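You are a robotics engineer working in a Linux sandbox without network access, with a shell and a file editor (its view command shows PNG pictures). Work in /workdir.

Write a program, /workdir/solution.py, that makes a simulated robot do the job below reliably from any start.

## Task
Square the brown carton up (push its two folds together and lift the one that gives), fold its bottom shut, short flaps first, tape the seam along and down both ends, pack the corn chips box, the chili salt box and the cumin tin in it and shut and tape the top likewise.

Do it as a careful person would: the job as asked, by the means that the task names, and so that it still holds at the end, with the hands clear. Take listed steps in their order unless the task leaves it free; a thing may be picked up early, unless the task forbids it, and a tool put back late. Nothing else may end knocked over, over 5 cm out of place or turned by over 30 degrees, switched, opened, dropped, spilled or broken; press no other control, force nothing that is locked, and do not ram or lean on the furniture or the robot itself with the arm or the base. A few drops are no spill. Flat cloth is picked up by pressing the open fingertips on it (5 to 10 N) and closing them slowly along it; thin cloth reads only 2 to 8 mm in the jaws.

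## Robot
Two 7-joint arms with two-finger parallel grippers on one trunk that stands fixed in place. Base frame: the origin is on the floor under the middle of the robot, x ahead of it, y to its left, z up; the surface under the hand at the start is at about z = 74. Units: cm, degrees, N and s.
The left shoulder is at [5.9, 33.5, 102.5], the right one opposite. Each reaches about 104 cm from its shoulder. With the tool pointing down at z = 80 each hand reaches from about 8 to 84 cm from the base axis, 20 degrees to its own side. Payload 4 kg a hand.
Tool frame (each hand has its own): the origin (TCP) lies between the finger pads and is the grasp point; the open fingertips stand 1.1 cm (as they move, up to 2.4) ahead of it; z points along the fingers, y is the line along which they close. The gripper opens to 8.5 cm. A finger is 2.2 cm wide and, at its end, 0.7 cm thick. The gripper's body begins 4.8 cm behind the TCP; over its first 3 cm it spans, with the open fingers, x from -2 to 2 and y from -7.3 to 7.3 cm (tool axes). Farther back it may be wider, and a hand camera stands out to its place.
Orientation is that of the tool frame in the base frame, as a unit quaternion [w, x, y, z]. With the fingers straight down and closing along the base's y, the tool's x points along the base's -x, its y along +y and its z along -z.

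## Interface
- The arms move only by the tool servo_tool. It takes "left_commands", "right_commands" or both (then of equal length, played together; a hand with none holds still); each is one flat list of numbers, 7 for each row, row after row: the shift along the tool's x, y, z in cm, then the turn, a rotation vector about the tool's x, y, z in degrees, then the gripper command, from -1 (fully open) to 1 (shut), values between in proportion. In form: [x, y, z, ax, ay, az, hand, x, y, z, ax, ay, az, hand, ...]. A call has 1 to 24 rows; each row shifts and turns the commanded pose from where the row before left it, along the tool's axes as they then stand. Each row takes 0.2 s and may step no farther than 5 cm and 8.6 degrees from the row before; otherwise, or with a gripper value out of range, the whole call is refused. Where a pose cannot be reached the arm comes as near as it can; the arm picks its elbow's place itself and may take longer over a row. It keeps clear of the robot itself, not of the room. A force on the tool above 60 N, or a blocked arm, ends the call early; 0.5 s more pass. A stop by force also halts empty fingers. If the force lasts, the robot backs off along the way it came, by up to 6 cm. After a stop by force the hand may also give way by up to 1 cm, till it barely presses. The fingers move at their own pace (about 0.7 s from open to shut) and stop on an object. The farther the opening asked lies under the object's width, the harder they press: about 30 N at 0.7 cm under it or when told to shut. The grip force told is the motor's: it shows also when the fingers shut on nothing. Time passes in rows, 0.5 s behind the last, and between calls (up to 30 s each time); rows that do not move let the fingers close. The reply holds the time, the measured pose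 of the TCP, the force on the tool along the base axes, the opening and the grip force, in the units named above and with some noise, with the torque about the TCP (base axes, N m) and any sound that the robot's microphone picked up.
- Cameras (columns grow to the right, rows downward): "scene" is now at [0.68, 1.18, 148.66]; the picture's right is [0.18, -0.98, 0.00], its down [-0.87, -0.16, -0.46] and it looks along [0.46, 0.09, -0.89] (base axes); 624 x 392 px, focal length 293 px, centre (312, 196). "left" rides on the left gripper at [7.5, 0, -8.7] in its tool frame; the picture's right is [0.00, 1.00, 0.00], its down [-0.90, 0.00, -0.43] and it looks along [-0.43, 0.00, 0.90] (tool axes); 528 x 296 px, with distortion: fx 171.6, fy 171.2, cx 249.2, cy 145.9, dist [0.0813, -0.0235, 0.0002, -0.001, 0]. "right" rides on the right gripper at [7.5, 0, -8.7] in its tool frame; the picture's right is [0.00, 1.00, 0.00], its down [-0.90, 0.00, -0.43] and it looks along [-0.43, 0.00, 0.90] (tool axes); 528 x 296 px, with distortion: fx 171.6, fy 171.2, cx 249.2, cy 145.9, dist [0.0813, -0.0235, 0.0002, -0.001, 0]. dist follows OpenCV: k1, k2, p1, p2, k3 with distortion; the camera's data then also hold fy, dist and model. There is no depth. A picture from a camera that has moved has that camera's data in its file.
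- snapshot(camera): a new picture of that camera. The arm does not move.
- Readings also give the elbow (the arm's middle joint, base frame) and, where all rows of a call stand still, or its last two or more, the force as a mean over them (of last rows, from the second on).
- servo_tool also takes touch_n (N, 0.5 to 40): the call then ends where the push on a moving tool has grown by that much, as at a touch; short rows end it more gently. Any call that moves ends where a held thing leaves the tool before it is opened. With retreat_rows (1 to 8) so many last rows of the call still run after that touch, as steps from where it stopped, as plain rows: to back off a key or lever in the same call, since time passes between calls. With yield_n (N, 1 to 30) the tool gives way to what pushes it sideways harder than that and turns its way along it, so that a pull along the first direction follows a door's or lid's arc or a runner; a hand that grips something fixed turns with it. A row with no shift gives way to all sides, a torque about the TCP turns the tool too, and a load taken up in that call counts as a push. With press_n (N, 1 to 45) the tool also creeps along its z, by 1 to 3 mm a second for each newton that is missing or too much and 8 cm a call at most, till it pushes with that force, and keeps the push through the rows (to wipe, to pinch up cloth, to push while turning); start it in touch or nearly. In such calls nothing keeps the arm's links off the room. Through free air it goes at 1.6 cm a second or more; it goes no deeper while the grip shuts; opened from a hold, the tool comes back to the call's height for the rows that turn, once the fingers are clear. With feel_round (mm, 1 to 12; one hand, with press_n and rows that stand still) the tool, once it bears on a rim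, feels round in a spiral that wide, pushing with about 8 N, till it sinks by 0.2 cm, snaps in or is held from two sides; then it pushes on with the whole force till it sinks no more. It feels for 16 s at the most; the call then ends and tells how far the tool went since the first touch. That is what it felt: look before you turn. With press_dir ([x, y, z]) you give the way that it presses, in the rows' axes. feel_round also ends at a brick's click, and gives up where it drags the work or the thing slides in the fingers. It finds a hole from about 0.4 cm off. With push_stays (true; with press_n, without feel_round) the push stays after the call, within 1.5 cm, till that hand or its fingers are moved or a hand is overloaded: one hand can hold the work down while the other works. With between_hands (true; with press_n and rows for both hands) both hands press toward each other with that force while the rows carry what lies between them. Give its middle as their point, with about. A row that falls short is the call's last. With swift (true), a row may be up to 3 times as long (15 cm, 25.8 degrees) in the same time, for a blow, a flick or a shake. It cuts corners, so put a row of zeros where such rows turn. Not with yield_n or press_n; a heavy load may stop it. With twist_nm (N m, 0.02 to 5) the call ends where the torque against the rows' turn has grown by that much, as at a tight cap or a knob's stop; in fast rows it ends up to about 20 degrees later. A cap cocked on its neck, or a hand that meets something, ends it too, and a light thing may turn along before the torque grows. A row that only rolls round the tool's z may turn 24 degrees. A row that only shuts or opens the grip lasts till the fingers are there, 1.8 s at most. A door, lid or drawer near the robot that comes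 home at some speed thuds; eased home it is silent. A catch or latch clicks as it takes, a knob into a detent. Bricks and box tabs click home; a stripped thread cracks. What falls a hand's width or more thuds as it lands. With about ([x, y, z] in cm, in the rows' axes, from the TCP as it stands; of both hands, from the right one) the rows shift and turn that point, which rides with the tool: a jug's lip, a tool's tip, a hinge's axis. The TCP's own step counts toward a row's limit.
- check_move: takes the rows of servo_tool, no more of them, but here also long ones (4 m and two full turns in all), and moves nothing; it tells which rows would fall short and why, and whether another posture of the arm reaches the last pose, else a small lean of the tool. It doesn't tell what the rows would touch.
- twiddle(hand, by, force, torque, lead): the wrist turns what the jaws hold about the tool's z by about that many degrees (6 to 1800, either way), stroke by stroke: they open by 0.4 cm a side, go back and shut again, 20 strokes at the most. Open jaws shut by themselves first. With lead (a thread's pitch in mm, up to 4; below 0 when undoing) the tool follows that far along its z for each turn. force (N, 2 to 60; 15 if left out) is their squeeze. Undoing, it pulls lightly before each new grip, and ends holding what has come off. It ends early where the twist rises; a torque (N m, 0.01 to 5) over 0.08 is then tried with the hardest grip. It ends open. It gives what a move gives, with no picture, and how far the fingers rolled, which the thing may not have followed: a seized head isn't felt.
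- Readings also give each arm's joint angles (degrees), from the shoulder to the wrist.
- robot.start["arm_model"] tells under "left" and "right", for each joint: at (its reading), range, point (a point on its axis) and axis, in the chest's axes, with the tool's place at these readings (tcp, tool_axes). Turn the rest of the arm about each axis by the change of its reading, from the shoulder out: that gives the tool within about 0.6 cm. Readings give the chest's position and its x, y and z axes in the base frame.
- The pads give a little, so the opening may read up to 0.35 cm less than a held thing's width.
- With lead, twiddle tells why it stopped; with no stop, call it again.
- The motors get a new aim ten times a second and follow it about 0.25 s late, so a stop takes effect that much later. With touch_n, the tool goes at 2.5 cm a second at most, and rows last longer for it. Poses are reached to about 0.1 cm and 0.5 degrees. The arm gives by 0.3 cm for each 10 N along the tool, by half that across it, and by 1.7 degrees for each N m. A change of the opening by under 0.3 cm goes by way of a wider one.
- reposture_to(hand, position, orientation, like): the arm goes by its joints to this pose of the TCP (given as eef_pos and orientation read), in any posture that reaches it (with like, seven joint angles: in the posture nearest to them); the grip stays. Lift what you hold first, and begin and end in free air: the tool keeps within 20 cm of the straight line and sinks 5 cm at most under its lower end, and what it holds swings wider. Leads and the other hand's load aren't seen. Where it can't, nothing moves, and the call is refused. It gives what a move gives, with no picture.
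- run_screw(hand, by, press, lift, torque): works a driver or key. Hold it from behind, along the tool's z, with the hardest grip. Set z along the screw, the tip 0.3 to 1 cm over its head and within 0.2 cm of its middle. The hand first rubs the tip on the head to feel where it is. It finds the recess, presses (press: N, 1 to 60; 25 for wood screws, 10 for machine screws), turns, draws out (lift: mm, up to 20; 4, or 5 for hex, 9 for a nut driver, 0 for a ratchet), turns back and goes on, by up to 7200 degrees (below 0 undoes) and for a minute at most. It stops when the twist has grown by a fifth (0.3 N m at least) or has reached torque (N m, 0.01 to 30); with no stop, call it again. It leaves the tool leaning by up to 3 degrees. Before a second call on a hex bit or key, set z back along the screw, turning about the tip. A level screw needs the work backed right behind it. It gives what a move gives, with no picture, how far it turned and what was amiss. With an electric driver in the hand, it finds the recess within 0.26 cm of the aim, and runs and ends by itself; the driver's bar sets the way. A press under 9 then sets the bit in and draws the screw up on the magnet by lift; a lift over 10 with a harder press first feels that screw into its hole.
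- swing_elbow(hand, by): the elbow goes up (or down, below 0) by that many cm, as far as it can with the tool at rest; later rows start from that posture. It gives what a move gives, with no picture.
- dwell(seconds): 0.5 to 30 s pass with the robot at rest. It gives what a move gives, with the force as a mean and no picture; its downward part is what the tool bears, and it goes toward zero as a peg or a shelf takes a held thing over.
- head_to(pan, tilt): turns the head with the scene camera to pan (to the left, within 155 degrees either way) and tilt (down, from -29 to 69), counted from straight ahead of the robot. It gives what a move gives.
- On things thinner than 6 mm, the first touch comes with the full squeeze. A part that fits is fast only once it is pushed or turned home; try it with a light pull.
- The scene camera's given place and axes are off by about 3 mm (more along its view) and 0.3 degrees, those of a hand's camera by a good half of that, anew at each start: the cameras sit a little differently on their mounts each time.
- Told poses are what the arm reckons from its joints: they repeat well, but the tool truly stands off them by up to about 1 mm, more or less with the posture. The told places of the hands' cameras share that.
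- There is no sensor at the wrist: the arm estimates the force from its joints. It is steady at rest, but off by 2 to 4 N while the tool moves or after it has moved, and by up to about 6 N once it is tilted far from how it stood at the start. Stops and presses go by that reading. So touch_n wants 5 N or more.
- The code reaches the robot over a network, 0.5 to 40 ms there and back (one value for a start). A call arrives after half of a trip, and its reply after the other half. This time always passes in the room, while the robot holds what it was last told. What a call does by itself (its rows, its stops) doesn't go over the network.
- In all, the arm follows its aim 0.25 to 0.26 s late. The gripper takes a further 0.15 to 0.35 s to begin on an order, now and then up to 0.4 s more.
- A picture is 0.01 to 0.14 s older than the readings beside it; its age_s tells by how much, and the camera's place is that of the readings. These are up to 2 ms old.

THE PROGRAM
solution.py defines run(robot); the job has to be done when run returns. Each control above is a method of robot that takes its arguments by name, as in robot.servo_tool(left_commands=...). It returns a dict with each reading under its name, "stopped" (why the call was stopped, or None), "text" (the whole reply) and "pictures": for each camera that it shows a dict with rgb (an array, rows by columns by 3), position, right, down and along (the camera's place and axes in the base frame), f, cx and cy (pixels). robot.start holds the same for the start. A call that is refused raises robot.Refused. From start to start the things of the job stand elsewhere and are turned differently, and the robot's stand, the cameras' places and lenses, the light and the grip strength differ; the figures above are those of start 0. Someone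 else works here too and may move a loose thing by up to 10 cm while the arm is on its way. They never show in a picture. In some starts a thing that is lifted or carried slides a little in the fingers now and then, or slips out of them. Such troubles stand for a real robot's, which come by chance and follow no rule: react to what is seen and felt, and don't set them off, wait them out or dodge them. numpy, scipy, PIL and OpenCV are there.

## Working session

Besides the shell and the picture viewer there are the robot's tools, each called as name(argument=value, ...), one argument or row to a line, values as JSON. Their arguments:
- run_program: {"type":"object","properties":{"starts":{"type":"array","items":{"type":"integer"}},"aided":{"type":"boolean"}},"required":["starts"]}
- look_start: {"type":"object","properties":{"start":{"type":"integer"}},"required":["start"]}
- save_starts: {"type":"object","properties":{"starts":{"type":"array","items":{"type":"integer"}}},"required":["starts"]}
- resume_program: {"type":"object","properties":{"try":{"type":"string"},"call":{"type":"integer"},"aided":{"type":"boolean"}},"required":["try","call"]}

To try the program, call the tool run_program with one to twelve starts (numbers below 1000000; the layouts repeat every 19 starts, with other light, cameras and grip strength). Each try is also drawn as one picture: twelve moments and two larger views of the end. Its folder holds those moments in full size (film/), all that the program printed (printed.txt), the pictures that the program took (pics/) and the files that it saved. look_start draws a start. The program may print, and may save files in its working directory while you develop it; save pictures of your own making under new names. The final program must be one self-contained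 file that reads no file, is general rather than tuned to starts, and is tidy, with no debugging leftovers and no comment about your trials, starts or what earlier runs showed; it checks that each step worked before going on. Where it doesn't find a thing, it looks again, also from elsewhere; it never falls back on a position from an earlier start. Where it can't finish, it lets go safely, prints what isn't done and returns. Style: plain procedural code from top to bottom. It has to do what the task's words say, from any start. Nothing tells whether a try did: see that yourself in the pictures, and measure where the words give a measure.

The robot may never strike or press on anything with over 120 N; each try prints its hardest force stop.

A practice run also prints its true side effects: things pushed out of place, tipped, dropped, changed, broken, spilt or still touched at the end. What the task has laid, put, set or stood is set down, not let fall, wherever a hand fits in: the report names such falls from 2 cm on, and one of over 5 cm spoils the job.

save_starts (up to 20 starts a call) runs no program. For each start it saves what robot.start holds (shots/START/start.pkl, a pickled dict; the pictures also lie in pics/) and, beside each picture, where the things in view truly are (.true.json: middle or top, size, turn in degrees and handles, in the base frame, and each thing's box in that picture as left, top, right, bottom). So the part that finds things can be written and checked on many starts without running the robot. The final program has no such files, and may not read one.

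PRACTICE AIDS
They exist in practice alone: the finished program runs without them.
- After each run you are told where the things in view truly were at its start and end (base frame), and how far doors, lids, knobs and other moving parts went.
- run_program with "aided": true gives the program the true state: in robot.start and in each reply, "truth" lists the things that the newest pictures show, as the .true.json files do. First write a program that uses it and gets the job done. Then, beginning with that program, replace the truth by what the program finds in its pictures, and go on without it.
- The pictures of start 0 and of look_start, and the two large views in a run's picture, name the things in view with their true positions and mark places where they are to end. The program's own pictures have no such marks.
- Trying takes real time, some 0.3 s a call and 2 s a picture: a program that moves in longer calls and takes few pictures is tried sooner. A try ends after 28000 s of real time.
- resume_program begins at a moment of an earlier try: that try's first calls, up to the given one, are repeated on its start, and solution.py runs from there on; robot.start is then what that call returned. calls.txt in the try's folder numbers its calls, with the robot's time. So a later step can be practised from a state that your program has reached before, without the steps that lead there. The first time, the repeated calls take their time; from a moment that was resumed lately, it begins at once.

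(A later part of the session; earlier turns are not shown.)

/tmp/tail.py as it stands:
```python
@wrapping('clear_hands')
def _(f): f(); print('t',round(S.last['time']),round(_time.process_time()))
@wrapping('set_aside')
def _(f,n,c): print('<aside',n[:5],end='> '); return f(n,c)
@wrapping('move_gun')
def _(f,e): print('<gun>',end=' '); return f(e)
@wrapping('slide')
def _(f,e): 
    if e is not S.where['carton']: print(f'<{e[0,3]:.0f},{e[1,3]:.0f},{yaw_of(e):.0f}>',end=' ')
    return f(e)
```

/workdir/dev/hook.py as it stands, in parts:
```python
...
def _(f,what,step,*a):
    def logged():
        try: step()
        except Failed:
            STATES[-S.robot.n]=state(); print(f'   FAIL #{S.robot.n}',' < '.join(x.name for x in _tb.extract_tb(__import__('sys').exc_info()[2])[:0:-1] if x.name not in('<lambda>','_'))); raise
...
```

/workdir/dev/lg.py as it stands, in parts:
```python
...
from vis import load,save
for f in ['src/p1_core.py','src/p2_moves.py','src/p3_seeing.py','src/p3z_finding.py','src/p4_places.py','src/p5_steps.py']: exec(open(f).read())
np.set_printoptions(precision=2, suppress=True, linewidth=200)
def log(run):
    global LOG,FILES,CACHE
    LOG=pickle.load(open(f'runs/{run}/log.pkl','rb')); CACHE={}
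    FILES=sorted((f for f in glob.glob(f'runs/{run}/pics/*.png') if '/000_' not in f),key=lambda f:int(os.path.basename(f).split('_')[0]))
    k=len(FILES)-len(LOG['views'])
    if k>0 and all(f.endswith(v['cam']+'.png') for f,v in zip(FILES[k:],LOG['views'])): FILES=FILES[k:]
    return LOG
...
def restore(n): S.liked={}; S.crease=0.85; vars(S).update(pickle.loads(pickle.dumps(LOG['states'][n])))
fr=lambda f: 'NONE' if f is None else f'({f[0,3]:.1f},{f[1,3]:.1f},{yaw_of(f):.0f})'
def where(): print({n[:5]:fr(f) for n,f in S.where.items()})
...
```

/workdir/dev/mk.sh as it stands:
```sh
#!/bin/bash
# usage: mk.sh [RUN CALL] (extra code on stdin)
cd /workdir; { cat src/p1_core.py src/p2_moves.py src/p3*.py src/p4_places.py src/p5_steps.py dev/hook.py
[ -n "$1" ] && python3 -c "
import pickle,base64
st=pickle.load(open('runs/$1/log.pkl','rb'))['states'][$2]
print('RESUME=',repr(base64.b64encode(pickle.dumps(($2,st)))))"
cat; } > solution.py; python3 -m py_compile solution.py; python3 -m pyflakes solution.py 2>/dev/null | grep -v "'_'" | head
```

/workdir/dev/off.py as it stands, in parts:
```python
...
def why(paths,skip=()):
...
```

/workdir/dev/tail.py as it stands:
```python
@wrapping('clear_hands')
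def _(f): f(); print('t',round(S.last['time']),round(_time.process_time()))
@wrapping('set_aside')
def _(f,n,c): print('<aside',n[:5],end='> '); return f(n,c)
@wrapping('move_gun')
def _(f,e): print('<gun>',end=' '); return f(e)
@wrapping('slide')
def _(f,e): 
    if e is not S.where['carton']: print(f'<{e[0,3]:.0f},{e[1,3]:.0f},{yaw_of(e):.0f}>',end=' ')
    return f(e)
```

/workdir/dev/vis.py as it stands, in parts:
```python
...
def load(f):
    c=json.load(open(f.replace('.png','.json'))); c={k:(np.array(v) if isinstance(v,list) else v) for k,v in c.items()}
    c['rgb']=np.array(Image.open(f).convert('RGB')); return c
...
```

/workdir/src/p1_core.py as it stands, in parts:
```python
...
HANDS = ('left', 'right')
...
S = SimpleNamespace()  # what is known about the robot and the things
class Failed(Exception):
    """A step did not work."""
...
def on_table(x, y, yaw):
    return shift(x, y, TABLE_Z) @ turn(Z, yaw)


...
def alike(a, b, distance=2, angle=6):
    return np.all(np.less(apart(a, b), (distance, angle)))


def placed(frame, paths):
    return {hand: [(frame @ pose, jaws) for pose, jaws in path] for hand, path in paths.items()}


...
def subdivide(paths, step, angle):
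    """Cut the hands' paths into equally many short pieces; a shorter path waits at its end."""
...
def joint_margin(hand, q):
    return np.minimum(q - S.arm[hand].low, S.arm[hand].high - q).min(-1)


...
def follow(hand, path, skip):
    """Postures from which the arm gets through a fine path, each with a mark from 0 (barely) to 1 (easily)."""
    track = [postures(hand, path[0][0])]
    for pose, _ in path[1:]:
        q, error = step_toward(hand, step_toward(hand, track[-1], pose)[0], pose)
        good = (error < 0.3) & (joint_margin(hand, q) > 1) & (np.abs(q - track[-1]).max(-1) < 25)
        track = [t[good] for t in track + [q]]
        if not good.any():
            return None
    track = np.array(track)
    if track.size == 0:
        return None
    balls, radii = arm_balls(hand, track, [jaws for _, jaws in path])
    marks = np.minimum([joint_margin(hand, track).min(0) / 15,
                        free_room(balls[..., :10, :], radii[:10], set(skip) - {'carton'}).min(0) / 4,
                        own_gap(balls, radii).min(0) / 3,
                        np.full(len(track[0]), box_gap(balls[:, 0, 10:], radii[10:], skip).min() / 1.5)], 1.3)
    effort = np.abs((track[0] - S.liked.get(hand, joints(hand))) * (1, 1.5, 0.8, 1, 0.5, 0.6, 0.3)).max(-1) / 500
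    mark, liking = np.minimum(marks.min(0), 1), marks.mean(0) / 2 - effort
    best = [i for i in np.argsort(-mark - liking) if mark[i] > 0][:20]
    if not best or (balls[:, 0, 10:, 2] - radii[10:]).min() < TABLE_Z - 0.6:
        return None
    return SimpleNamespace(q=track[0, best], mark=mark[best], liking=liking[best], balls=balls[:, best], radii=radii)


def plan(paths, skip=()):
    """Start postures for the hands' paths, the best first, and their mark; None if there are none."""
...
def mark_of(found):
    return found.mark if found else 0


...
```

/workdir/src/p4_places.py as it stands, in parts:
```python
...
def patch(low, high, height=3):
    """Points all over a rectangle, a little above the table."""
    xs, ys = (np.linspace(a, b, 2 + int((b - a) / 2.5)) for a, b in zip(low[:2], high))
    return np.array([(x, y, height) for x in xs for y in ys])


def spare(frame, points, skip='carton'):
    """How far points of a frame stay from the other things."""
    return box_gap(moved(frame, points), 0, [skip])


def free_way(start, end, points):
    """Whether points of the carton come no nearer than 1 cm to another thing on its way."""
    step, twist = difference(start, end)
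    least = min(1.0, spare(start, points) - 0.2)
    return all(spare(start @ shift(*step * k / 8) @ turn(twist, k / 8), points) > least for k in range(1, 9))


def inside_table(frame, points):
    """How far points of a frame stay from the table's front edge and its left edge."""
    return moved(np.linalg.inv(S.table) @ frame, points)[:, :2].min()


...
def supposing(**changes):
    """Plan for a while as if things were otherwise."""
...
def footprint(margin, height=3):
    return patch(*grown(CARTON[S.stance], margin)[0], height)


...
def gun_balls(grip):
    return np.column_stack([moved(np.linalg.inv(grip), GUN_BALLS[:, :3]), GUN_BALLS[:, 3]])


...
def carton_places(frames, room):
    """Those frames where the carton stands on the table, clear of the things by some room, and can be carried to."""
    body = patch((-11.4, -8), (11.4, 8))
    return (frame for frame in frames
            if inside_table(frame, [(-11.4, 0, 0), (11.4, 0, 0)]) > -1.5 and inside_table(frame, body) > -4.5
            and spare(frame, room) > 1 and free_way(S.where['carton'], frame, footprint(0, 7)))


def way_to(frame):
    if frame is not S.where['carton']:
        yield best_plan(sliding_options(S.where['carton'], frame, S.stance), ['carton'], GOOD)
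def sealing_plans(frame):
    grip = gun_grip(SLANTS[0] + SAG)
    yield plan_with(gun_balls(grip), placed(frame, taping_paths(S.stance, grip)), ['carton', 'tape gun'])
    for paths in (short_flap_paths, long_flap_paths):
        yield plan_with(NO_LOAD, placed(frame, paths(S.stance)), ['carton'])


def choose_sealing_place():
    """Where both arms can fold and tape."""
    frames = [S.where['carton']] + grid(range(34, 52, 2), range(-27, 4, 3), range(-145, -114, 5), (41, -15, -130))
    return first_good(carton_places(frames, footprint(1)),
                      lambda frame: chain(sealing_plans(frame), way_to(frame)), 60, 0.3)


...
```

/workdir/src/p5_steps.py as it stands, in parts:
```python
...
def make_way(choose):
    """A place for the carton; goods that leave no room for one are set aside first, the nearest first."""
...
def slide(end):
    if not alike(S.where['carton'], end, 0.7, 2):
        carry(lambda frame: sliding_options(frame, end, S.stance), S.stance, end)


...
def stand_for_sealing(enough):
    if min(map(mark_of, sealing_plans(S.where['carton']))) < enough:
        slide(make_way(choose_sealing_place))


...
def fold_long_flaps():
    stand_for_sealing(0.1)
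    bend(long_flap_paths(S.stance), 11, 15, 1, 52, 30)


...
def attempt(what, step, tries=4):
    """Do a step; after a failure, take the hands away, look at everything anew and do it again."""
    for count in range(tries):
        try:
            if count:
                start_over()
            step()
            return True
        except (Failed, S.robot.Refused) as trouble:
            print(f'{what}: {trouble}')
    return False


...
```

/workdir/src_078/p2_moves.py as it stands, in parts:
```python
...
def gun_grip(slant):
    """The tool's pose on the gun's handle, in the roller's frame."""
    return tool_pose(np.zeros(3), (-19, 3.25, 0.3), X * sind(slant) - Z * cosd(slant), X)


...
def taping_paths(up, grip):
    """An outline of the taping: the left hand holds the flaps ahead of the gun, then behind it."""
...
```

run_program(
  starts=[77,78,83,84,88,90],
  aided=true,
)

```text
start 77: the program ran to its end; ended at 1697 s after 887 calls; force stops 0; side effects: none; picture: runs/079_start77/film.png
truly, at the start (base frame, cm): brown carton middle [44.2, -17.1, 74.2], turned -86.0 degrees; corn chips box middle [45.7, 9.2, 76.0], turned 28.0 degrees; brown carton inside top [39.8, -17.4, 81.8], turned -86.0 degrees; chili salt box middle [61.3, 1.7, 75.8], turned -126.0 degrees; cumin tin middle [48.7, -0.8, 75.9], turned 165.0 degrees; brown carton back wall middle [45.2, -32.0, 75.1], turned to 178.0 degrees (shut 90.0, open 0.0); brown carton back top flap middle [54.1, -31.5, 75.1], turned to 0.0 degrees (shut 90.0, open 0.0); brown carton back bottom flap middle [36.3, -32.6, 75.1], turned to 0.0 degrees (shut 90.0, open 0.0); brown carton front top flap middle [53.1, -16.5, 74.2], turned to 0.0 degrees (shut 90.0, open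 0.0); brown carton left wall middle [44.0, -13.6, 74.8], turned to 2.0 degrees (shut 90.0, open 0.0); brown carton left top flap middle [52.5, -13.0, 74.8], turned to 0.0 degrees (shut 90.0, open 0.0); brown carton front bottom flap middle [35.4, -17.6, 74.2], turned to 0.0 degrees (shut 90.0, open 0.0); brown carton left bottom flap middle [35.5, -14.1, 74.8], turned to 0.0 degrees (shut 90.0, open 0.0); red tape gun middle [54.8, -52.2, 76.9], turned 25.0 degrees
truly, at the end (base frame, cm): brown carton middle [45.8, -20.2, 79.2], turned -129.0 degrees; red tape gun middle [54.8, -52.0, 76.9], turned 23.0 degrees; brown carton right top flap middle [35.5, -21.0, 83.8], turned to 92.1 degrees (shut 90.0, open 0.0); brown carton right wall middle [33.0, -23.9, 79.2], turned to 92.0 degrees (shut 90.0, open 0.0); brown carton front top flap middle [42.9, -17.8, 84.3], turned to 90.3 degrees (shut 90.0, open 0.0); brown carton back top flap middle [37.2, -12.6, 84.3], turned to 90.4 degrees (shut 90.0, open 0.0)
truly, parts that move: brown carton back wall turns from 90 (shut) to 0 (open) degrees: 178 at the start, 47 to 178 on the way, 88 at the end; brown carton back top flap turns from 90 (shut) to 0 (open) degrees: 0 at the start, -97.8 to 90.4 on the way, 90.4 at the end; brown carton back bottom flap turns from 90 (shut) to 0 (open) degrees: 0 at the start, 0 to 90.4 on the way, 90 at the end; brown carton front top flap turns from 90 (shut) to 0 (open) degrees: 0 at the start, -98.5 to 90.4 on the way, 90.3 at the end; brown carton left wall turns from 90 (shut) to 0 (open) degrees: 2 at the start, 2 to 133 on the way, 92 at the end; brown carton left top flap turns from 90 (shut) to 0 (open) degrees: 0 at the start, 0 to 151.7 on the way, 91.9 at the end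; brown carton front bottom flap turns from 90 (shut) to 0 (open) degrees: 0 at the start, 0 to 90.5 on the way, 90 at the end; brown carton left bottom flap turns from 90 (shut) to 0 (open) degrees: 0 at the start, 0 to 151.1 on the way, 89.7 at the end
ftt#0 stcu#11 <gun> ttbu#95    see carton c12 #115 lying q0.30 s405 err [-0.1 -0.8] 0
   see chili salt box c14 #125 NONE 
ftsbf#125 <40,-18,-130> [96] [92] ftlbf#183 [56] [56] ttb#219 [stuck -10.5 nudge 0.0] tttu#328 <42,-21,-96> stf#427 <38,-18,-120>    see carton c32 #468 top q0.23 s494 err [0.  0.2] 1
   see carton c33 #483 top q0.25 s290 err [0.1 0.3] -3
[-56] [-60] ptccb#483    STOP #500 servo_tool stopped in row 24 (left hand): the held thing left the tool; the commanded pose is now the measured one
   THUD #500
   FAIL #501 check_loads < play < go < pick_up < move_good < pack
pack the corn chips box: the corn chips box has slipped from the left hand
   see corn chips box c38 #510  q0.23 s502 err [-0.1  0.1] -1
<38,-24,-120>    see carton c44 #552 top q0.22 s351 err [0.1 0.3] -1
ptcsb#570 ptct#612 ftstf#647 <40,-15,-130> [92] [92] ftltf#705 [56] [56] ttt#743 [stuck -10.5 nudge 0.0] pttgb#858 cth#877 t 1697 137
The carton is packed and taped shut.

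start 78: the program crashed; ended at 417 s after 201 calls; force stops 0; side effects: none; picture: runs/079_start78/film.png
truly, at the start (base frame, cm): brown carton middle [41.5, -22.9, 74.2], turned -99.0 degrees; corn chips box middle [29.4, 1.5, 76.0], turned 65.0 degrees; brown carton inside top [37.1, -22.2, 81.8], turned -99.0 degrees; chili salt box middle [50.6, 4.5, 75.8], turned -12.0 degrees; cumin tin middle [42.0, -4.6, 75.9], turned -28.0 degrees; red tape gun middle [41.6, -58.0, 76.9], turned 16.0 degrees; brown carton back top flap middle [47.8, -39.2, 75.1], turned to 0.0 degrees (shut 90.0, open 0.0); brown carton left bottom flap middle [33.7, -18.1, 74.8], turned to 0.0 degrees (shut 90.0, open 0.0); brown carton back wall middle [39.0, -37.7, 75.1], turned to 178.0 degrees (shut 90.0, open 0.0); brown carton left wall middle [42.1, -19.5, 74.8], turned to 2.0 degrees (shut 90.0, open 0.0); brown carton front bottom flap middle [32.7, -21.5, 74.2], turned to 0.0 degrees (shut 90.0, open 0.0); brown carton left top flap middle [50.5, -20.9, 74.8], turned to 0.0 degrees (shut 90.0, open 0.0); brown carton front top flap middle [50.3, -24.4, 74.2], turned to 0.0 degrees (shut 90.0, open 0.0); brown carton back bottom flap middle [30.3, -36.3, 75.1], turned to 0.0 degrees (shut 90.0, open 0.0); carton leaflet middle [80.9, -18.0, 87.3], turned -89.0 degrees
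truly, at the end (base frame, cm): brown carton middle [32.8, -18.7, 86.6], turned -134.0 degrees; corn chips box middle [29.4, 1.5, 76.0], turned 65.0 degrees; chili salt box middle [50.6, 4.5, 75.8], turned -12.0 degrees; cumin tin middle [42.0, -4.6, 75.9], turned -28.0 degrees; brown carton back bottom flap middle [41.5, -27.4, 94.0], turned to 53.3 degrees (shut 90.0, open 0.0); brown carton front bottom flap middle [35.0, -20.8, 94.0], turned to 52.9 degrees (shut 90.0, open 0.0); brown carton left bottom flap middle [43.3, -18.8, 91.2], turned to 91.7 degrees (shut 90.0, open 0.0); brown carton right bottom flap middle [33.1, -29.4, 91.1], turned to 92.7 degrees (shut 90.0, open 0.0); brown carton back wall middle [43.6, -29.6, 86.6], turned to 90.9 degrees (shut 90.0, open 0.0); brown carton right wall middle [30.4, -32.1, 86.6], turned to 89.1 degrees (shut 90.0, open 0.0); brown carton front top flap middle [32.8, -18.7, 77.8], turned to 0.7 degrees (shut 90.0, open 0.0); brown carton back top flap middle [43.6, -29.5, 77.8], turned to 1.1 degrees (shut 90.0, open 0.0); red tape gun middle [41.6, -58.0, 76.9], turned 16.0 degrees
truly, parts that move: brown carton back top flap turns from 90 (shut) to 0 (open) degrees: 0 at the start, 0 to 1.5 on the way, 1.1 at the end; brown carton left bottom flap turns from 90 (shut) to 0 (open) degrees: 0 at the start, 0 to 150.9 on the way, 91.7 at the end; brown carton back wall turns from 90 (shut) to 0 (open) degrees: 178 at the start, 46.5 to 178 on the way, 90.9 at the end; brown carton left wall turns from 90 (shut) to 0 (open) degrees: 2 at the start, 2 to 133.5 on the way, 89.7 at the end; brown carton front bottom flap turns from 90 (shut) to 0 (open) degrees: 0 at the start, 0 to 89.8 on the way, 52.9 at the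 end; brown carton left top flap turns from 90 (shut) to 0 (open) degrees: 0 at the start, 0 to 0 on the way, 0 at the end; brown carton front top flap turns from 90 (shut) to 0 (open) degrees: 0 at the start, 0 to 0.7 on the way, 0.7 at the end; brown carton back bottom flap turns from 90 (shut) to 0 (open) degrees: 0 at the start, 0 to 90.4 on the way, 53.3 at the end
ftt#0 stcu#11 ttbu#65 <42,-24,-96> ftsbf#113 <38,-24,-135> [96] [96] ftlbf#166 [56] [52] ttb#201 <38,-24,-135> Traceback (most recent call last):
  File "<frozen runpy>", line 203, in _run_module_as_main
  File "<frozen runpy>", line 88, in _run_code
  File "solution.py", line 1990, in run
    while steps and attempt(*steps[0]):
                    ~~~~~~~^^^^^^^^^^^
  File "solution.py", line 2041, in <lambda>
    f=globals()[name]; globals()[name]=lambda *a,**k: w(f,*a,**k)
                                                      ~^^^^^^^^^^
  File "solution.py", line 2080, in _
    try: return f(what,logged,*a)
                ~^^^^^^^^^^^^^^^^
  File "solution.py", line 1968, in attempt
    step()
    ~~~~^^
  File "solution.py", line 2076, in logged
    try: step()
         ~~~~^^
  File "solution.py", line 1916, in tape
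    with supposing(liked=next(sealing_plans(S.where['carton'])).starts[0]):
                         ^^^^^^^^^^^^^^^^^^^^^^^^^^^^^^^^^^^^^^^^^^^^^
AttributeError: 'NoneType' object has no attribute 'starts'

start 83: the program ran to its end; ended at 1412 s after 767 calls; force stops 0; side effects: none; picture: runs/079_start83/film.png
truly, at the start (base frame, cm): brown carton middle [36.9, -10.5, 74.2], turned -79.0 degrees; corn chips box middle [39.7, 8.8, 76.0], turned -177.0 degrees; brown carton inside top [32.6, -11.4, 81.8], turned -79.0 degrees; chili salt box middle [48.1, 21.0, 75.8], turned -14.0 degrees; cumin tin middle [53.9, 10.5, 75.9], turned -58.0 degrees; brown carton back wall middle [39.9, -25.2, 75.1], turned to 178.0 degrees (shut 90.0, open 0.0); brown carton back top flap middle [48.6, -23.4, 75.1], turned to 0.0 degrees (shut 90.0, open 0.0); brown carton front top flap middle [45.7, -8.7, 74.2], turned to 0.0 degrees (shut 90.0, open 0.0); brown carton left wall middle [36.3, -7.0, 74.8], turned to 2.0 degrees (shut 90.0, open 0.0); brown carton left top flap middle [44.6, -5.3, 74.8], turned to 0.0 degrees (shut 90.0, open 0.0); brown carton back bottom flap middle [31.2, -26.9, 75.1], turned to 0.0 degrees (shut 90.0, open 0.0); brown carton front bottom flap middle [28.2, -12.2, 74.2], turned to 0.0 degrees (shut 90.0, open 0.0); brown carton left bottom flap middle [27.9, -8.7, 74.8], turned to 0.0 degrees (shut 90.0, open 0.0); red tape gun middle [50.6, -44.8, 76.9], turned 7.0 degrees; carton leaflet middle [75.1, -3.1, 87.3], turned -102.0 degrees
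truly, at the end (base frame, cm): brown carton middle [45.9, -19.7, 79.2], turned -127.0 degrees; red tape gun middle [51.0, -44.8, 76.9], turned 19.0 degrees; brown carton right top flap middle [35.5, -20.8, 83.8], turned to 92.1 degrees (shut 90.0, open 0.0); brown carton right wall middle [33.1, -23.8, 79.2], turned to 91.1 degrees (shut 90.0, open 0.0); brown carton front top flap middle [42.9, -17.4, 84.3], turned to 90.4 degrees (shut 90.0, open 0.0); brown carton back top flap middle [36.9, -12.4, 84.3], turned to 90.4 degrees (shut 90.0, open 0.0)
truly, parts that move: brown carton back wall turns from 90 (shut) to 0 (open) degrees: 178 at the start, 46.7 to 178 on the way, 88.9 at the end; brown carton back top flap turns from 90 (shut) to 0 (open) degrees: 0 at the start, -97.3 to 90.4 on the way, 90.4 at the end; brown carton front top flap turns from 90 (shut) to 0 (open) degrees: 0 at the start, -97.5 to 90.4 on the way, 90.4 at the end; brown carton left wall turns from 90 (shut) to 0 (open) degrees: 2 at the start, 2 to 133.3 on the way, 91.1 at the end; brown carton left top flap turns from 90 (shut) to 0 (open) degrees: 0 at the start, 0 to 151.4 on the way, 92.3 at the end; brown carton back bottom flap turns from 90 (shut) to 0 (open) degrees: 0 at the start, 0 to 90.4 on the way, 90 at the end; brown carton front bottom flap turns from 90 (shut) to 0 (open) degrees: 0 at the start, 0 to 90.6 on the way, 90 at the end; brown carton left bottom flap turns from 90 (shut) to 0 (open) degrees: 0 at the start, 0 to 146.5 on the way, 89.7 at the end
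ftt#0    see corn chips box c3 #10  q0.37 s366 err [-0.5 -0.5] 0
stcu#10 ttbu#35 <42,-18,-96>    see carton c11 #83 bottom q0.25 s368 
ftsbf#83 <40,-15,-130> [100] [92] ftlbf#136 [56] [56] ttb#176 [stuck -11.0 nudge 0.0] tttu#284 <42,-18,-96> stf#380 <38,-15,-130> [-56] [-60] ptccb#435    see carton c32 #456 top q0.25 s273 err [ 0.1 -0. ] -1
ptcsb#472 ptct#508 ftstf#541 <40,-15,-130> [92] [92] ftltf#587 [52] [56] ttt#621 [stuck -10.5 nudge 0.0] pttgb#736 cth#756 t 1412 113
The carton is packed and taped shut.

start 84: the program ran to its end; ended at 1470 s after 792 calls; force stops 0; side effects: none; picture: runs/079_start84/film.png
truly, at the start (base frame, cm): brown carton middle [42.1, -14.5, 74.2], turned -97.0 degrees; corn chips box middle [37.6, 10.8, 76.0], turned -92.0 degrees; brown carton inside top [37.7, -14.0, 81.8], turned -97.0 degrees; chili salt box middle [60.5, 5.3, 75.8], turned 12.0 degrees; cumin tin middle [48.0, 2.6, 75.9], turned 152.0 degrees; red tape gun middle [58.7, -51.3, 76.9], turned 3.0 degrees; brown carton back top flap middle [49.1, -30.5, 75.1], turned to 0.0 degrees (shut 90.0, open 0.0); brown carton back wall middle [40.3, -29.4, 75.1], turned to 178.0 degrees (shut 90.0, open 0.0); brown carton back bottom flap middle [31.5, -28.4, 75.1], turned to 0.0 degrees (shut 90.0, open 0.0); brown carton front top flap middle [50.9, -15.6, 74.2], turned to 0.0 degrees (shut 90.0, open 0.0); brown carton left top flap middle [51.0, -12.1, 74.8], turned to 0.0 degrees (shut 90.0, open 0.0); brown carton left wall middle [42.5, -11.1, 74.8], turned to 2.0 degrees (shut 90.0, open 0.0); brown carton front bottom flap middle [33.3, -13.5, 74.2], turned to 0.0 degrees (shut 90.0, open 0.0); carton leaflet middle [83.8,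 -14.6, 87.3], turned -95.0 degrees; brown carton left bottom flap middle [34.1, -10.0, 74.8], turned to 0.0 degrees (shut 90.0, open 0.0)
truly, at the end (base frame, cm): brown carton middle [45.7, -20.0, 79.2], turned -129.0 degrees; brown carton right top flap middle [35.2, -20.9, 83.8], turned to 92.1 degrees (shut 90.0, open 0.0); brown carton right wall middle [32.7, -23.8, 79.2], turned to 90.8 degrees (shut 90.0, open 0.0); red tape gun middle [58.8, -51.2, 76.9], turned 1.0 degrees; brown carton front top flap middle [42.7, -17.6, 84.3], turned to 90.4 degrees (shut 90.0, open 0.0); brown carton back top flap middle [36.8, -12.6, 84.3], turned to 90.4 degrees (shut 90.0, open 0.0)
truly, parts that move: brown carton back top flap turns from 90 (shut) to 0 (open) degrees: 0 at the start, -98.1 to 90.5 on the way, 90.4 at the end; brown carton back wall turns from 90 (shut) to 0 (open) degrees: 178 at the start, 46.8 to 178 on the way, 89.2 at the end; brown carton back bottom flap turns from 90 (shut) to 0 (open) degrees: 0 at the start, 0 to 90.4 on the way, 90 at the end; brown carton front top flap turns from 90 (shut) to 0 (open) degrees: 0 at the start, -97.8 to 90.4 on the way, 90.4 at the end; brown carton left top flap turns from 90 (shut) to 0 (open) degrees: 0 at the start, 0 to 152.2 on the way, 92.5 at the end; brown carton left wall turns from 90 (shut) to 0 (open) degrees: 2 at the start, 2 to 133.2 on the way, 90.8 at the end; brown carton front bottom flap turns from 90 (shut) to 0 (open) degrees: 0 at the start, 0 to 90.5 on the way, 90 at the end; brown carton left bottom flap turns from 90 (shut) to 0 (open) degrees: 0 at the start, 0 to 150 on the way, 89.7 at the end
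ftt#0 stcu#10 ttbu#62 ftsbf#93 <40,-15,-130> [92] [96] ftlbf#146 [56] [56] ttb#180 [stuck -10.5 nudge 0.0] tttu#291 <42,-21,-96> stf#391 <38,-15,-120> [-56] [-56] ptccb#446 ptcsb#483 ptct#517 ftstf#551 <40,-15,-130> [92] [92] ftltf#608 [52] [52] ttt#647 [stuck -11.2 nudge 0.0] pttgb#760 cth#780 t 1470 109
The carton is packed and taped shut.

start 88: the program ran to its end; ended at 1594 s after 855 calls; force stops 0; side effects: none; picture: runs/079_start88/film.png
truly, at the start (base frame, cm): brown carton middle [37.6, -9.8, 74.2], turned -87.0 degrees; corn chips box middle [33.7, 19.5, 76.0], turned 68.0 degrees; brown carton inside top [33.2, -10.1, 81.8], turned -87.0 degrees; chili salt box middle [46.6, 15.7, 75.8], turned -68.0 degrees; cumin tin middle [57.3, 13.7, 75.9], turned -43.0 degrees; brown carton back top flap middle [47.3, -24.3, 75.1], turned to 0.0 degrees (shut 90.0, open 0.0); brown carton back wall middle [38.4, -24.8, 75.1], turned to 178.0 degrees (shut 90.0, open 0.0); carton leaflet middle [72.4, -14.9, 87.3], turned -84.0 degrees; brown carton front top flap middle [46.5, -9.4, 74.2], turned to 0.0 degrees (shut 90.0, open 0.0); brown carton left top flap middle [45.9, -5.9, 74.8], turned to 0.0 degrees (shut 90.0, open 0.0); brown carton back bottom flap middle [29.5, -25.3, 75.1], turned to 0.0 degrees (shut 90.0, open 0.0); brown carton left wall middle [37.4, -6.3, 74.8], turned to 2.0 degrees (shut 90.0, open 0.0); red tape gun middle [51.0, -48.2, 76.9], turned 0.0 degrees; brown carton front bottom flap middle [28.8, -10.3, 74.2], turned to 0.0 degrees (shut 90.0, open 0.0); brown carton left bottom flap middle [29.0, -6.8, 74.8], turned to 0.0 degrees (shut 90.0, open 0.0)
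truly, at the end (base frame, cm): brown carton middle [45.8, -20.0, 79.2], turned -131.0 degrees; red tape gun middle [51.2, -48.3, 76.9], turned 11.0 degrees; brown carton right top flap middle [35.1, -20.6, 83.8], turned to 92.4 degrees (shut 90.0, open 0.0); brown carton right wall middle [32.6, -23.5, 79.2], turned to 89.5 degrees (shut 90.0, open 0.0); brown carton front top flap middle [42.9, -17.5, 84.3], turned to 90.4 degrees (shut 90.0, open 0.0); brown carton back top flap middle [37.0, -12.5, 84.3], turned to 90.5 degrees (shut 90.0, open 0.0)
truly, parts that move: brown carton back top flap turns from 90 (shut) to 0 (open) degrees: 0 at the start, -97.9 to 90.5 on the way, 90.5 at the end; brown carton back wall turns from 90 (shut) to 0 (open) degrees: 178 at the start, 47.1 to 178 on the way, 90.5 at the end; brown carton front top flap turns from 90 (shut) to 0 (open) degrees: 0 at the start, -97.8 to 90.4 on the way, 90.4 at the end; brown carton left top flap turns from 90 (shut) to 0 (open) degrees: 0 at the start, 0 to 150.6 on the way, 92 at the end; brown carton back bottom flap turns from 90 (shut) to 0 (open) degrees: 0 at the start, 0 to 90.5 on the way, 90 at the end; brown carton left wall turns from 90 (shut) to 0 (open) degrees: 2 at the start, 2 to 132.9 on the way, 89.5 at the end; brown carton front bottom flap turns from 90 (shut) to 0 (open) degrees: 0 at the start, 0 to 90.5 on the way, 90.1 at the end; brown carton left bottom flap turns from 90 (shut) to 0 (open) degrees: 0 at the start, 0 to 152 on the way, 89.7 at the end
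ftt#0 stcu#11 ttbu#35 <42,-18,-96>    see carton c11 #88 bottom q0.24 s435 
ftsbf#88 <40,-15,-130> [96] [96] ftlbf#144 [52] [56] ttb#180 [stuck -10.8 nudge 0.0] tttu#294 <42,-18,-96> stf#390 <38,-15,-130> [-56] [-56] ptccb#443    ! corn chips box moved [-0.1 -8.6  0. ] #454
   STOP #454 servo_tool stopped in row 22 (right hand): the force on the tool changed by as much as was asked; the commanded pose now 
   FAIL #455 go < descend < pick_up < move_good < pack
pack the corn chips box: stopped in row 22 (right hand): the force on the tool changed by as much as was asked; the commanded pose now lies on the row's line, as far along as the tool got
   STOP #487 servo_tool stopped in row 8 (left hand): the held thing left the tool; the commanded pose is now the measured one
   THUD #487
   FAIL #488 check_loads < play < go < move_good < pack
pack the corn chips box: the corn chips box has slipped from the left hand
<38,-18,-130>    see carton c48 #530 top q0.23 s276 err [0.1 0.2] -0
ptcsb#548 ptct#584 ftstf#616 <40,-15,-130> [92] [92] ftltf#668 [52] [56] ttt#708 [stuck -10.8 nudge 0.0] pttgb#822 cth#842 t 1594 137
The carton is packed and taped shut.

start 90: the program ran to its end; ended at 1505 s after 792 calls; force stops 0; side effects: none; picture: runs/079_start90/film.png
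truly, at the start (base frame, cm): brown carton middle [44.6, -12.6, 74.2], turned -60.0 degrees; corn chips box middle [33.5, 9.3, 76.0], turned 77.0 degrees; brown carton inside top [40.7, -14.9, 81.8], turned -60.0 degrees; chili salt box middle [48.9, 12.9, 75.8], turned 115.0 degrees; cumin tin middle [60.5, 12.5, 75.9], turned 141.0 degrees; brown carton back wall middle [52.1, -25.6, 75.1], turned to 178.0 degrees (shut 90.0, open 0.0); brown carton back bottom flap middle [44.4, -30.1, 75.1], turned to 0.0 degrees (shut 90.0, open 0.0); brown carton back top flap middle [59.8, -21.1, 75.1], turned to 0.0 degrees (shut 90.0, open 0.0); brown carton front bottom flap middle [36.9, -17.1, 74.2], turned to 0.0 degrees (shut 90.0, open 0.0); brown carton left top flap middle [50.2, -5.3, 74.8], turned to 0.0 degrees (shut 90.0, open 0.0); brown carton left wall middle [42.8, -9.6, 74.8], turned to 2.0 degrees (shut 90.0, open 0.0); brown carton left bottom flap middle [35.5, -13.9, 74.8], turned to 0.0 degrees (shut 90.0, open 0.0); brown carton front top flap middle [52.3, -8.2, 74.2], turned to 0.0 degrees (shut 90.0, open 0.0); red tape gun middle [46.0, -53.5, 76.9], turned 18.0 degrees
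truly, at the end (base frame, cm): brown carton middle [45.8, -20.0, 79.2], turned -129.0 degrees; red tape gun middle [46.1, -53.5, 76.9], turned 16.0 degrees; brown carton right top flap middle [35.2, -20.9, 83.7], turned to 92.9 degrees (shut 90.0, open 0.0); brown carton right wall middle [32.7, -23.8, 79.2], turned to 90.1 degrees (shut 90.0, open 0.0); brown carton front top flap middle [42.8, -17.6, 84.3], turned to 90.5 degrees (shut 90.0, open 0.0); brown carton back top flap middle [36.8, -12.7, 84.3], turned to 90.5 degrees (shut 90.0, open 0.0)
truly, parts that move: brown carton back wall turns from 90 (shut) to 0 (open) degrees: 178 at the start, 46.9 to 178 on the way, 89.9 at the end; brown carton back bottom flap turns from 90 (shut) to 0 (open) degrees: 0 at the start, 0 to 90.5 on the way, 90 at the end; brown carton back top flap turns from 90 (shut) to 0 (open) degrees: 0 at the start, -97.6 to 90.5 on the way, 90.5 at the end; brown carton front bottom flap turns from 90 (shut) to 0 (open) degrees: 0 at the start, 0 to 90.5 on the way, 90 at the end; brown carton left top flap turns from 90 (shut) to 0 (open) degrees: 0 at the start, 0 to 152 on the way, 93.1 at the end; brown carton left wall turns from 90 (shut) to 0 (open) degrees: 2 at the start, 2 to 133.1 on the way, 90.1 at the end; brown carton left bottom flap turns from 90 (shut) to 0 (open) degrees: 0 at the start, 0 to 152.2 on the way, 89.7 at the end; brown carton front top flap turns from 90 (shut) to 0 (open) degrees: 0 at the start, -98.2 to 90.5 on the way, 90.5 at the end
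ftt#0 stcu#10 ttbu#38 <42,-18,-96> ftsbf#92 <40,-15,-130> [96] [96] ftlbf#144 [56] [56] ttb#179 [stuck -11.0 nudge 0.0] tttu#293    STOP #298 servo_tool stopped in row 13 (right hand): the held thing left the tool; the commanded pose is now the measured one
   FAIL #299 check_loads < play < go < descend < set_down < lay_gun < put_gun_aside < turn_up
turn the top up: the tape gun has slipped from the right hand
   see chili salt box c24 #315  q0.42 s408 err [-0.  -0.1] -3
<42,-18,-96> stf#387 <38,-18,-120> [-56] [-56] ptccb#443 ptcsb#484 ptct#520 ftstf#552 <40,-15,-130> [92] [92] ftltf#607 [52] [52] ttt#646 [stuck -10.5 nudge 0.0] pttgb#762 cth#781 t 1505 129
The carton is packed and taped shut.
```

```bash
cd /workdir && grep -n "def why" -A22 dev/off.py | cut -c1-220; python3 - <<'E'
import sys; sys.argv=['x']
exec(open('dev/lg.py').read())
log('079_start78'); restore(201); where(); C=S.where['carton']; print(fr(S.table))
for F in (C,on_table(38,-24,-135),on_table(38.3,-24,-135),on_table(38,-24.3,-135),on_table(38,-24,-134),on_table(38,-24,-133),on_table(38,-23.7,-135),on_table(37.7,-24,-135)):
    print(fr(F),[round(mark_of(p),2) for p in sealing_plans(F)])
E
```

```text
13:def why(paths,skip=()):
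14-    out=[]
15-    for h,path in subdivide(paths,3,7).items():
16-        q=postures(h,path[0][0]); 
17-        if not len(q): out.append(h[0]+':nostart'); continue
18-        tr=[q]; er=[]
19-        for p,_ in path[1:]:
20-            q,e=step_toward(h,step_toward(h,q,p)[0],p); tr.append(q); er.append(e)
21-        tr=np.array(tr); er=np.max(er,0); a=S.arm[h]; M=np.minimum(tr-a.low,a.high-tr); m=M.min((0,2))
22-        b,r=arm_balls(h,tr,[j for _,j in path]); R=free_room(b,r,skip); room=R.min(0)
23-        i=np.argmax(np.minimum(m/5,room)-10*er); t,j=np.unravel_index(M[:,i].argmin(),M[:,i].shape)
24-        k=R[:,i].argmin(); B=b[k,i]; parts={'table':B[:,2]-r-TABLE_Z+.6,'box':box_gap(B[:,None],r[:,None],skip),'self':np.array([[99]*9+[ball_gap(B[:6],r[:6],B[[n]],r[[n]]) for n in range(9,len(r))]][0])}
25-        w=min(parts,key=lambda w:parts[w].min()); kb=f'{parts[w].argmin()}{w}'
26-        out.append(f'{h[0]}: m{m[i]:.0f} j{j+1}={tr[t,i,j]:.0f}@{t}/{len(tr)} room{room[i]:.1f}@{k} ball{kb} err{er[i]:.1f} step{np.abs(np.diff(tr[:,i],axis=0)).max():.0f}')
27-    return ' | '.join(out)
28-NAMES={'carton':'brown carton','tape gun':'red tape gun','leaflet':'carton leaflet',**{n:n for n in GOODS}}
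29-def world(s):
30-    th=fake(s); S.shape=dict(SHAPES)
31-    if s==1: th['carton leaflet']=dict(centre=[93,-13],yaw=-82)
32-    if s==18: th['carton leaflet']=dict(centre=[86,-26],yaw=-79)
33-    if s==10 and 'red tape gun' not in th: th['red tape gun']=dict(centre=[89,-30],yaw=40)
34-    for n,t in NAMES.items():
35-        if t in th: S.where[n]=on_table(*th[t]['centre'][:2],th[t]['yaw'])
{'leafl': '(81.5,-17.3,-90)', 'tape ': '(41.6,-57.9,15)', 'carto': '(38.1,-24.1,-134)', 'corn ': '(29.3,1.9,65)', 'chili': '(50.6,5.2,-11)', 'cumin': '(42.1,-4.1,0)'}
(20.4,12.6,-90)
(38.1,-24.1,-134) [0, np.float64(0.64), np.float64(1.0)]
(38.0,-24.0,-135) [np.float64(0.57), np.float64(0.61), np.float64(1.0)]
(38.3,-24.0,-135) [np.float64(0.51), np.float64(0.64), np.float64(1.0)]
(38.0,-24.3,-135) [np.float64(0.02), np.float64(0.61), np.float64(1.0)]
(38.0,-24.0,-134) [np.float64(0.29), np.float64(0.63), np.float64(1.0)]
(38.0,-24.0,-133) [0, np.float64(0.64), np.float64(0.99)]
(38.0,-23.7,-135) [np.float64(0.64), np.float64(0.61), np.float64(1.0)]
(37.7,-24.0,-135) [np.float64(0.63), np.float64(0.58), np.float64(1.0)]
```

```bash
cd /workdir && python3 - <<'E'
import sys; sys.argv=['x']
exec(open('dev/lg.py').read())
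log('079_start78'); restore(201); C=S.where['carton']; grip=gun_grip(44); S.load['right']=gun_balls(grip); skip=['carton','tape gun']
for F in (C,on_table(38,-24,-135),on_table(38,-24.3,-135),on_table(38,-23.7,-135),on_table(38,-21,-135),on_table(40,-15,-130)):
    P=placed(F,taping_paths(S.stance,grip)); print(fr(F),why(P,skip)); fine=subdivide(P,3.,7.)
    for h in HANDS:
        f=follow(h,fine[h],skip); print('   ',h,f and (f.mark[:6],f.q[0].round()))
    p=plan(P,skip); print('   ',p and (p.mark,{h:q.round() for h,q in p.starts[0].items()}))
print(S.arm['right'].low,S.arm['right'].high)
E
```

```text
(38.1,-24.1,-134) l: m9 j6=108@49/50 room2.2@18 ball5box err0.3 step11 | r: m15 j6=102@49/50 room5.1@40 ball31self err0.2 step7
    left None
    right (array([1.  , 0.96, 0.96, 0.96, 0.93, 0.92]), array([-23.,  50., -60.,  63.,  -5.,  94., -67.]))
    None
(38.0,-24.0,-135) l: m9 j6=108@49/50 room3.0@18 ball6box err0.3 step11 | r: m16 j6=101@49/50 room4.7@40 ball31self err0.2 step7
    left (array([0.57, 0.35, 0.22, 0.02]), array([ 68.,  57., -19.,  21.,  32., 101.,  98.]))
    right (array([1.  , 1.  , 0.99, 1.  , 0.97, 0.96]), array([-24.,  50., -61.,  64.,  -5.,  93., -68.]))
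    (np.float64(0.5726136098330168), {'left': array([ 68.,  57., -19.,  21.,  32., 101.,  98.]), 'right': array([-27.,  64., -92.,  63.,  20.,  95., -87.])})
(38.0,-24.3,-135) l: m7 j6=110@49/50 room3.1@18 ball5box err0.3 step11 | r: m16 j6=101@49/50 room4.8@40 ball31self err0.2 step7
    left (array([0.02]), array([ 71.,  58.,  -7.,  19.,  21., 101., 100.]))
    right (array([1.  , 0.98, 1.  , 0.95, 0.95, 0.94]), array([-24.,  50., -62.,  64.,  -5.,  93., -68.]))
    (np.float64(0.015991702867219848), {'left': array([ 71.,  58.,  -7.,  19.,  21., 101., 100.]), 'right': array([-27.,  55., -73.,  63.,   4.,  93., -74.])})
(38.0,-23.7,-135) l: m10 j6=107@49/50 room2.9@18 ball6box err0.3 step11 | r: m16 j6=101@49/50 room4.6@40 ball31self err0.2 step7
    left (array([0.61, 0.59, 0.64, 0.58, 0.58, 0.37]), array([ 67.,  57., -28.,  23.,  39., 101.,  95.]))
    right (array([1.  , 1.  , 1.  , 0.99, 1.  , 0.98]), array([-23.,  49., -60.,  64.,  -6.,  93., -67.]))
    (np.float64(0.6406978056476665), {'left': array([ 68.,  56., -19.,  23.,  31., 100.,  97.]), 'right': array([-27.,  64., -92.,  63.,  20.,  94., -87.])})
(38.0,-21.0,-135) l: m15 j6=102@49/50 room4.4@18 ball8box err0.2 step9 | r: m20 j6=97@49/50 room3.8@40 ball31self err0.2 step7
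    left (array([1.  , 0.99, 0.99, 0.97, 0.96, 0.95]), array([ 62.,  51., -30.,  37.,  38.,  95.,  92.]))
    right (array([1., 1., 1., 1., 1., 1.]), array([-20.,  49., -58.,  63.,  -8.,  91., -68.]))
    (np.float64(1.0), {'left': array([ 62.,  51., -30.,  37.,  38.,  95.,  92.]), 'right': array([-24.,  58., -81.,  63.,  11.,  91., -82.])})
(40.0,-15.0,-130) l: m23 j6=94@49/50 room5.4@18 ball9box err0.1 step7 | r: m20 j6=97@7/50 room5.9@41 ball31self err0.2 step7
    left (array([1., 1., 1., 1., 1., 1.]), array([ 54.,  45., -32.,  51.,  37.,  90.,  86.]))
    right (array([1., 1., 1., 1., 1., 1.]), array([-11.,  62., -82.,  52.,  16.,  95., -84.]))
    (np.float64(1.0), {'left': array([ 54.,  45., -32.,  51.,  37.,  90.,  86.]), 'right': array([-11.,  62., -82.,  52.,  16.,  95., -84.])})
[-175. -126. -175.    2. -175. -117. -175.] [175. 126. 175. 145. 175. 117. 175.]
```

```bash
cd /workdir && python3 - <<'E'
def sub(f,old,new):
    p=f'src/{f}.py'; s=open(p).read(); assert s.count(old)==1,(f,old); open(p,'w').write(s.replace(old,new))
sub('p1_core',"""    marks = np.minimum([joint_margin(hand, track).min(0) / 15,
""","""    elbow_bend = track[..., 3].min(0)
    marks = np.minimum([np.minimum(joint_margin(hand, track).min(0) / 15, (elbow_bend - 8) / 20),
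""")
sub('p4_places','''    """Those frames where the carton stands on the table, clear of the things by some room, and can be carried to."""
    body = patch((-11.4, -8), (11.4, 8))
    return (frame for frame in frames
            if inside_table(frame, [(-11.4, 0, 0), (11.4, 0, 0)]) > -1.5 and inside_table(frame, body) > -4.5
            and spare(frame, room) > 1 and free_way(S.where['carton'], frame, footprint(0, 7)))
''','''    """Those frames where the carton stands on the table, clear of the things by some room, and can be carried to.

    Its present place stands in for frames so near that it is not worth moving there.
    """
    here, body = S.where['carton'], patch((-11.4, -8), (11.4, 8))
    return (frame for frame in (here if alike(frame, here, 1.2, 3) else frame for frame in frames)
            if inside_table(frame, [(-11.4, 0, 0), (11.4, 0, 0)]) > -1.5 and inside_table(frame, body) > -4.5
            and spare(frame, room) > 1 and free_way(here, frame, footprint(0, 7)))
''')
sub('p5_steps',"""    if not alike(S.where['carton'], end, 0.7, 2):
""","""    if end is not S.where['carton']:
""")
sub('p5_steps','''    if min(map(mark_of, sealing_plans(S.where['carton']))) < enough:
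        slide(make_way(choose_sealing_place))
''','''    """Move the carton, if need be, until both arms can fold and tape it; returns the plan for the taping."""
    for least in (enough, 0.1, 0.1):
        plans = list(sealing_plans(S.where['carton']))
        if min(map(mark_of, plans)) >= least:
            return plans[0]
        slide(make_way(choose_sealing_place))
    raise Failed('the carton does not stand where it can be taped')
''')
sub('p5_steps',"""    stand_for_sealing(0.1)
    with supposing(liked=next(sealing_plans(S.where['carton'])).starts[0]):
""","""    with supposing(liked=stand_for_sealing(0.1).starts[0]):
""")
sub('p5_steps',"except (Failed, S.robot.Refused) as trouble:\n            print(f'{what}","except Exception as trouble:\n            print(f'{what}")
E
sed -i 's/        except Failed:$/        except Exception:/' dev/hook.py
python3 - <<'E'
import sys; sys.argv=['x']
exec(open('dev/lg.py').read())
log('079_start78'); restore(201); C=S.where['carton']
for F in (C,on_table(38,-24,-135),on_table(38,-24.3,-135),on_table(38,-23.7,-135),on_table(38,-23,-135),on_table(38,-22,-135),on_table(38,-21,-135)):
    print(fr(F),[round(float(mark_of(p)),2) for p in sealing_plans(F)])
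import time; t=time.time(); print(fr(choose_sealing_place()),time.time()-t)
restore(113); where(); print(fr(choose_sealing_place()))
E
dev/mk.sh < dev/tail.py; (OMP_NUM_THREADS=1 timeout 560 python3 dev/mock.py 0 1 2 3 4 5 6 7 8 9 > /tmp/m1.txt 2>&1 & OMP_NUM_THREADS=1 timeout 560 python3 dev/mock.py 10 11 12 13 14 15 16 17 18 > /tmp/m2.txt 2>&1; wait); cat /tmp/m1.txt /tmp/m2.txt | grep -c "packed and taped"; cat /tmp/m1.txt /tmp/m2.txt | grep -E "FAIL|Not done|: the |Error|aside|<gun" | sed -E 's/#[0-9]+//g; s/\[stuck[^]]*\]//g' | cut -c1-220 | head -20
```

```text
(38.1,-24.1,-134) [0.0, 0.64, 1.0]
(38.0,-24.0,-135) [0.5, 0.61, 1.0]
(38.0,-24.3,-135) [0.02, 0.61, 1.0]
(38.0,-23.7,-135) [0.6, 0.61, 1.0]
(38.0,-23.0,-135) [0.77, 0.62, 1.0]
(38.0,-22.0,-135) [0.91, 0.62, 0.92]
(38.0,-21.0,-135) [1.0, 0.64, 0.83]
(36.0,-24.0,-135) 4.139108657836914
{'leafl': '(81.5,-17.3,-90)', 'tape ': '(41.6,-57.9,15)', 'carto': '(42.4,-23.9,-95)', 'corn ': '(29.3,1.9,65)', 'chili': '(50.6,5.2,-11)', 'cumin': '(42.1,-4.1,0)'}
(38.0,-24.0,-135)
19
layout 1: ftt stcu <gun> ttbu ftsbf <40,-18,-130> ftlbf ttb  tttu <42,-21,-96> stf <41,-18,-120> ptccb ptcsb ptct ftstf <40,-15,-130> ftltf ttt  pttgb cth t 1171 47
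layout 2: ftt stcu ttbu ftsbf <aside cumin> <42,-15,-130> ftlbf ttb  tttu <42,-24,-96> stf <41,-21,-120> ptccb ptcsb ptct ftstf <40,-15,-130> ftltf ttt  pttgb cth t 1228 176
layout 3: ftt stcu ttbu <42,-18,-96> ftsbf <40,-15,-130> ftlbf ttb <gun>  tttu <42,-18,-96> stf <38,-15,-130> ptccb ptcsb ptct ftstf <40,-15,-130> ftltf ttt  pttgb cth t 1212 209
layout 7: ftt stcu <gun> ttbu ftsbf <40,-15,-130> ftlbf ttb  tttu <42,-18,-96> stf <38,-15,-120> ptccb ptcsb ptct ftstf <40,-15,-130> ftltf ttt  pttgb cth t 1195 330
layout 9: ftt stcu <gun> ttbu ftsbf <42,-18,-130> ftlbf ttb  tttu <42,-24,-96> stf <41,-27,-120> ptccb ptcsb ptct ftstf <42,-15,-130> ftltf ttt  pttgb <gun> cth t 1197 396
layout 10: ftt stcu ttbu <60,-21,-96> ftsbf <aside chili> <48,-9,-145> ftlbf ttb  tttu <57,-18,-84> stf <aside cumin> <aside corn > <aside chili> <47,-9,-140> ptccb ptcsb ptct ftstf <44,-6,-125> ftltf ttt  pttgb cth t 13
layout 11: ftt stcu <gun> ttbu ftsbf <40,-15,-130> ftlbf ttb  tttu <42,-18,-96> stf <38,-15,-120> ptccb ptcsb ptct ftstf <40,-15,-130> ftltf ttt  pttgb cth t 1202 186
layout 15: ftt stcu <gun> ttbu ftsbf <40,-18,-130> ftlbf ttb  tttu <42,-18,-96> stf <38,-21,-130> ptccb ptcsb ptct ftstf <40,-15,-130> ftltf ttt  pttgb cth t 1259 303
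```

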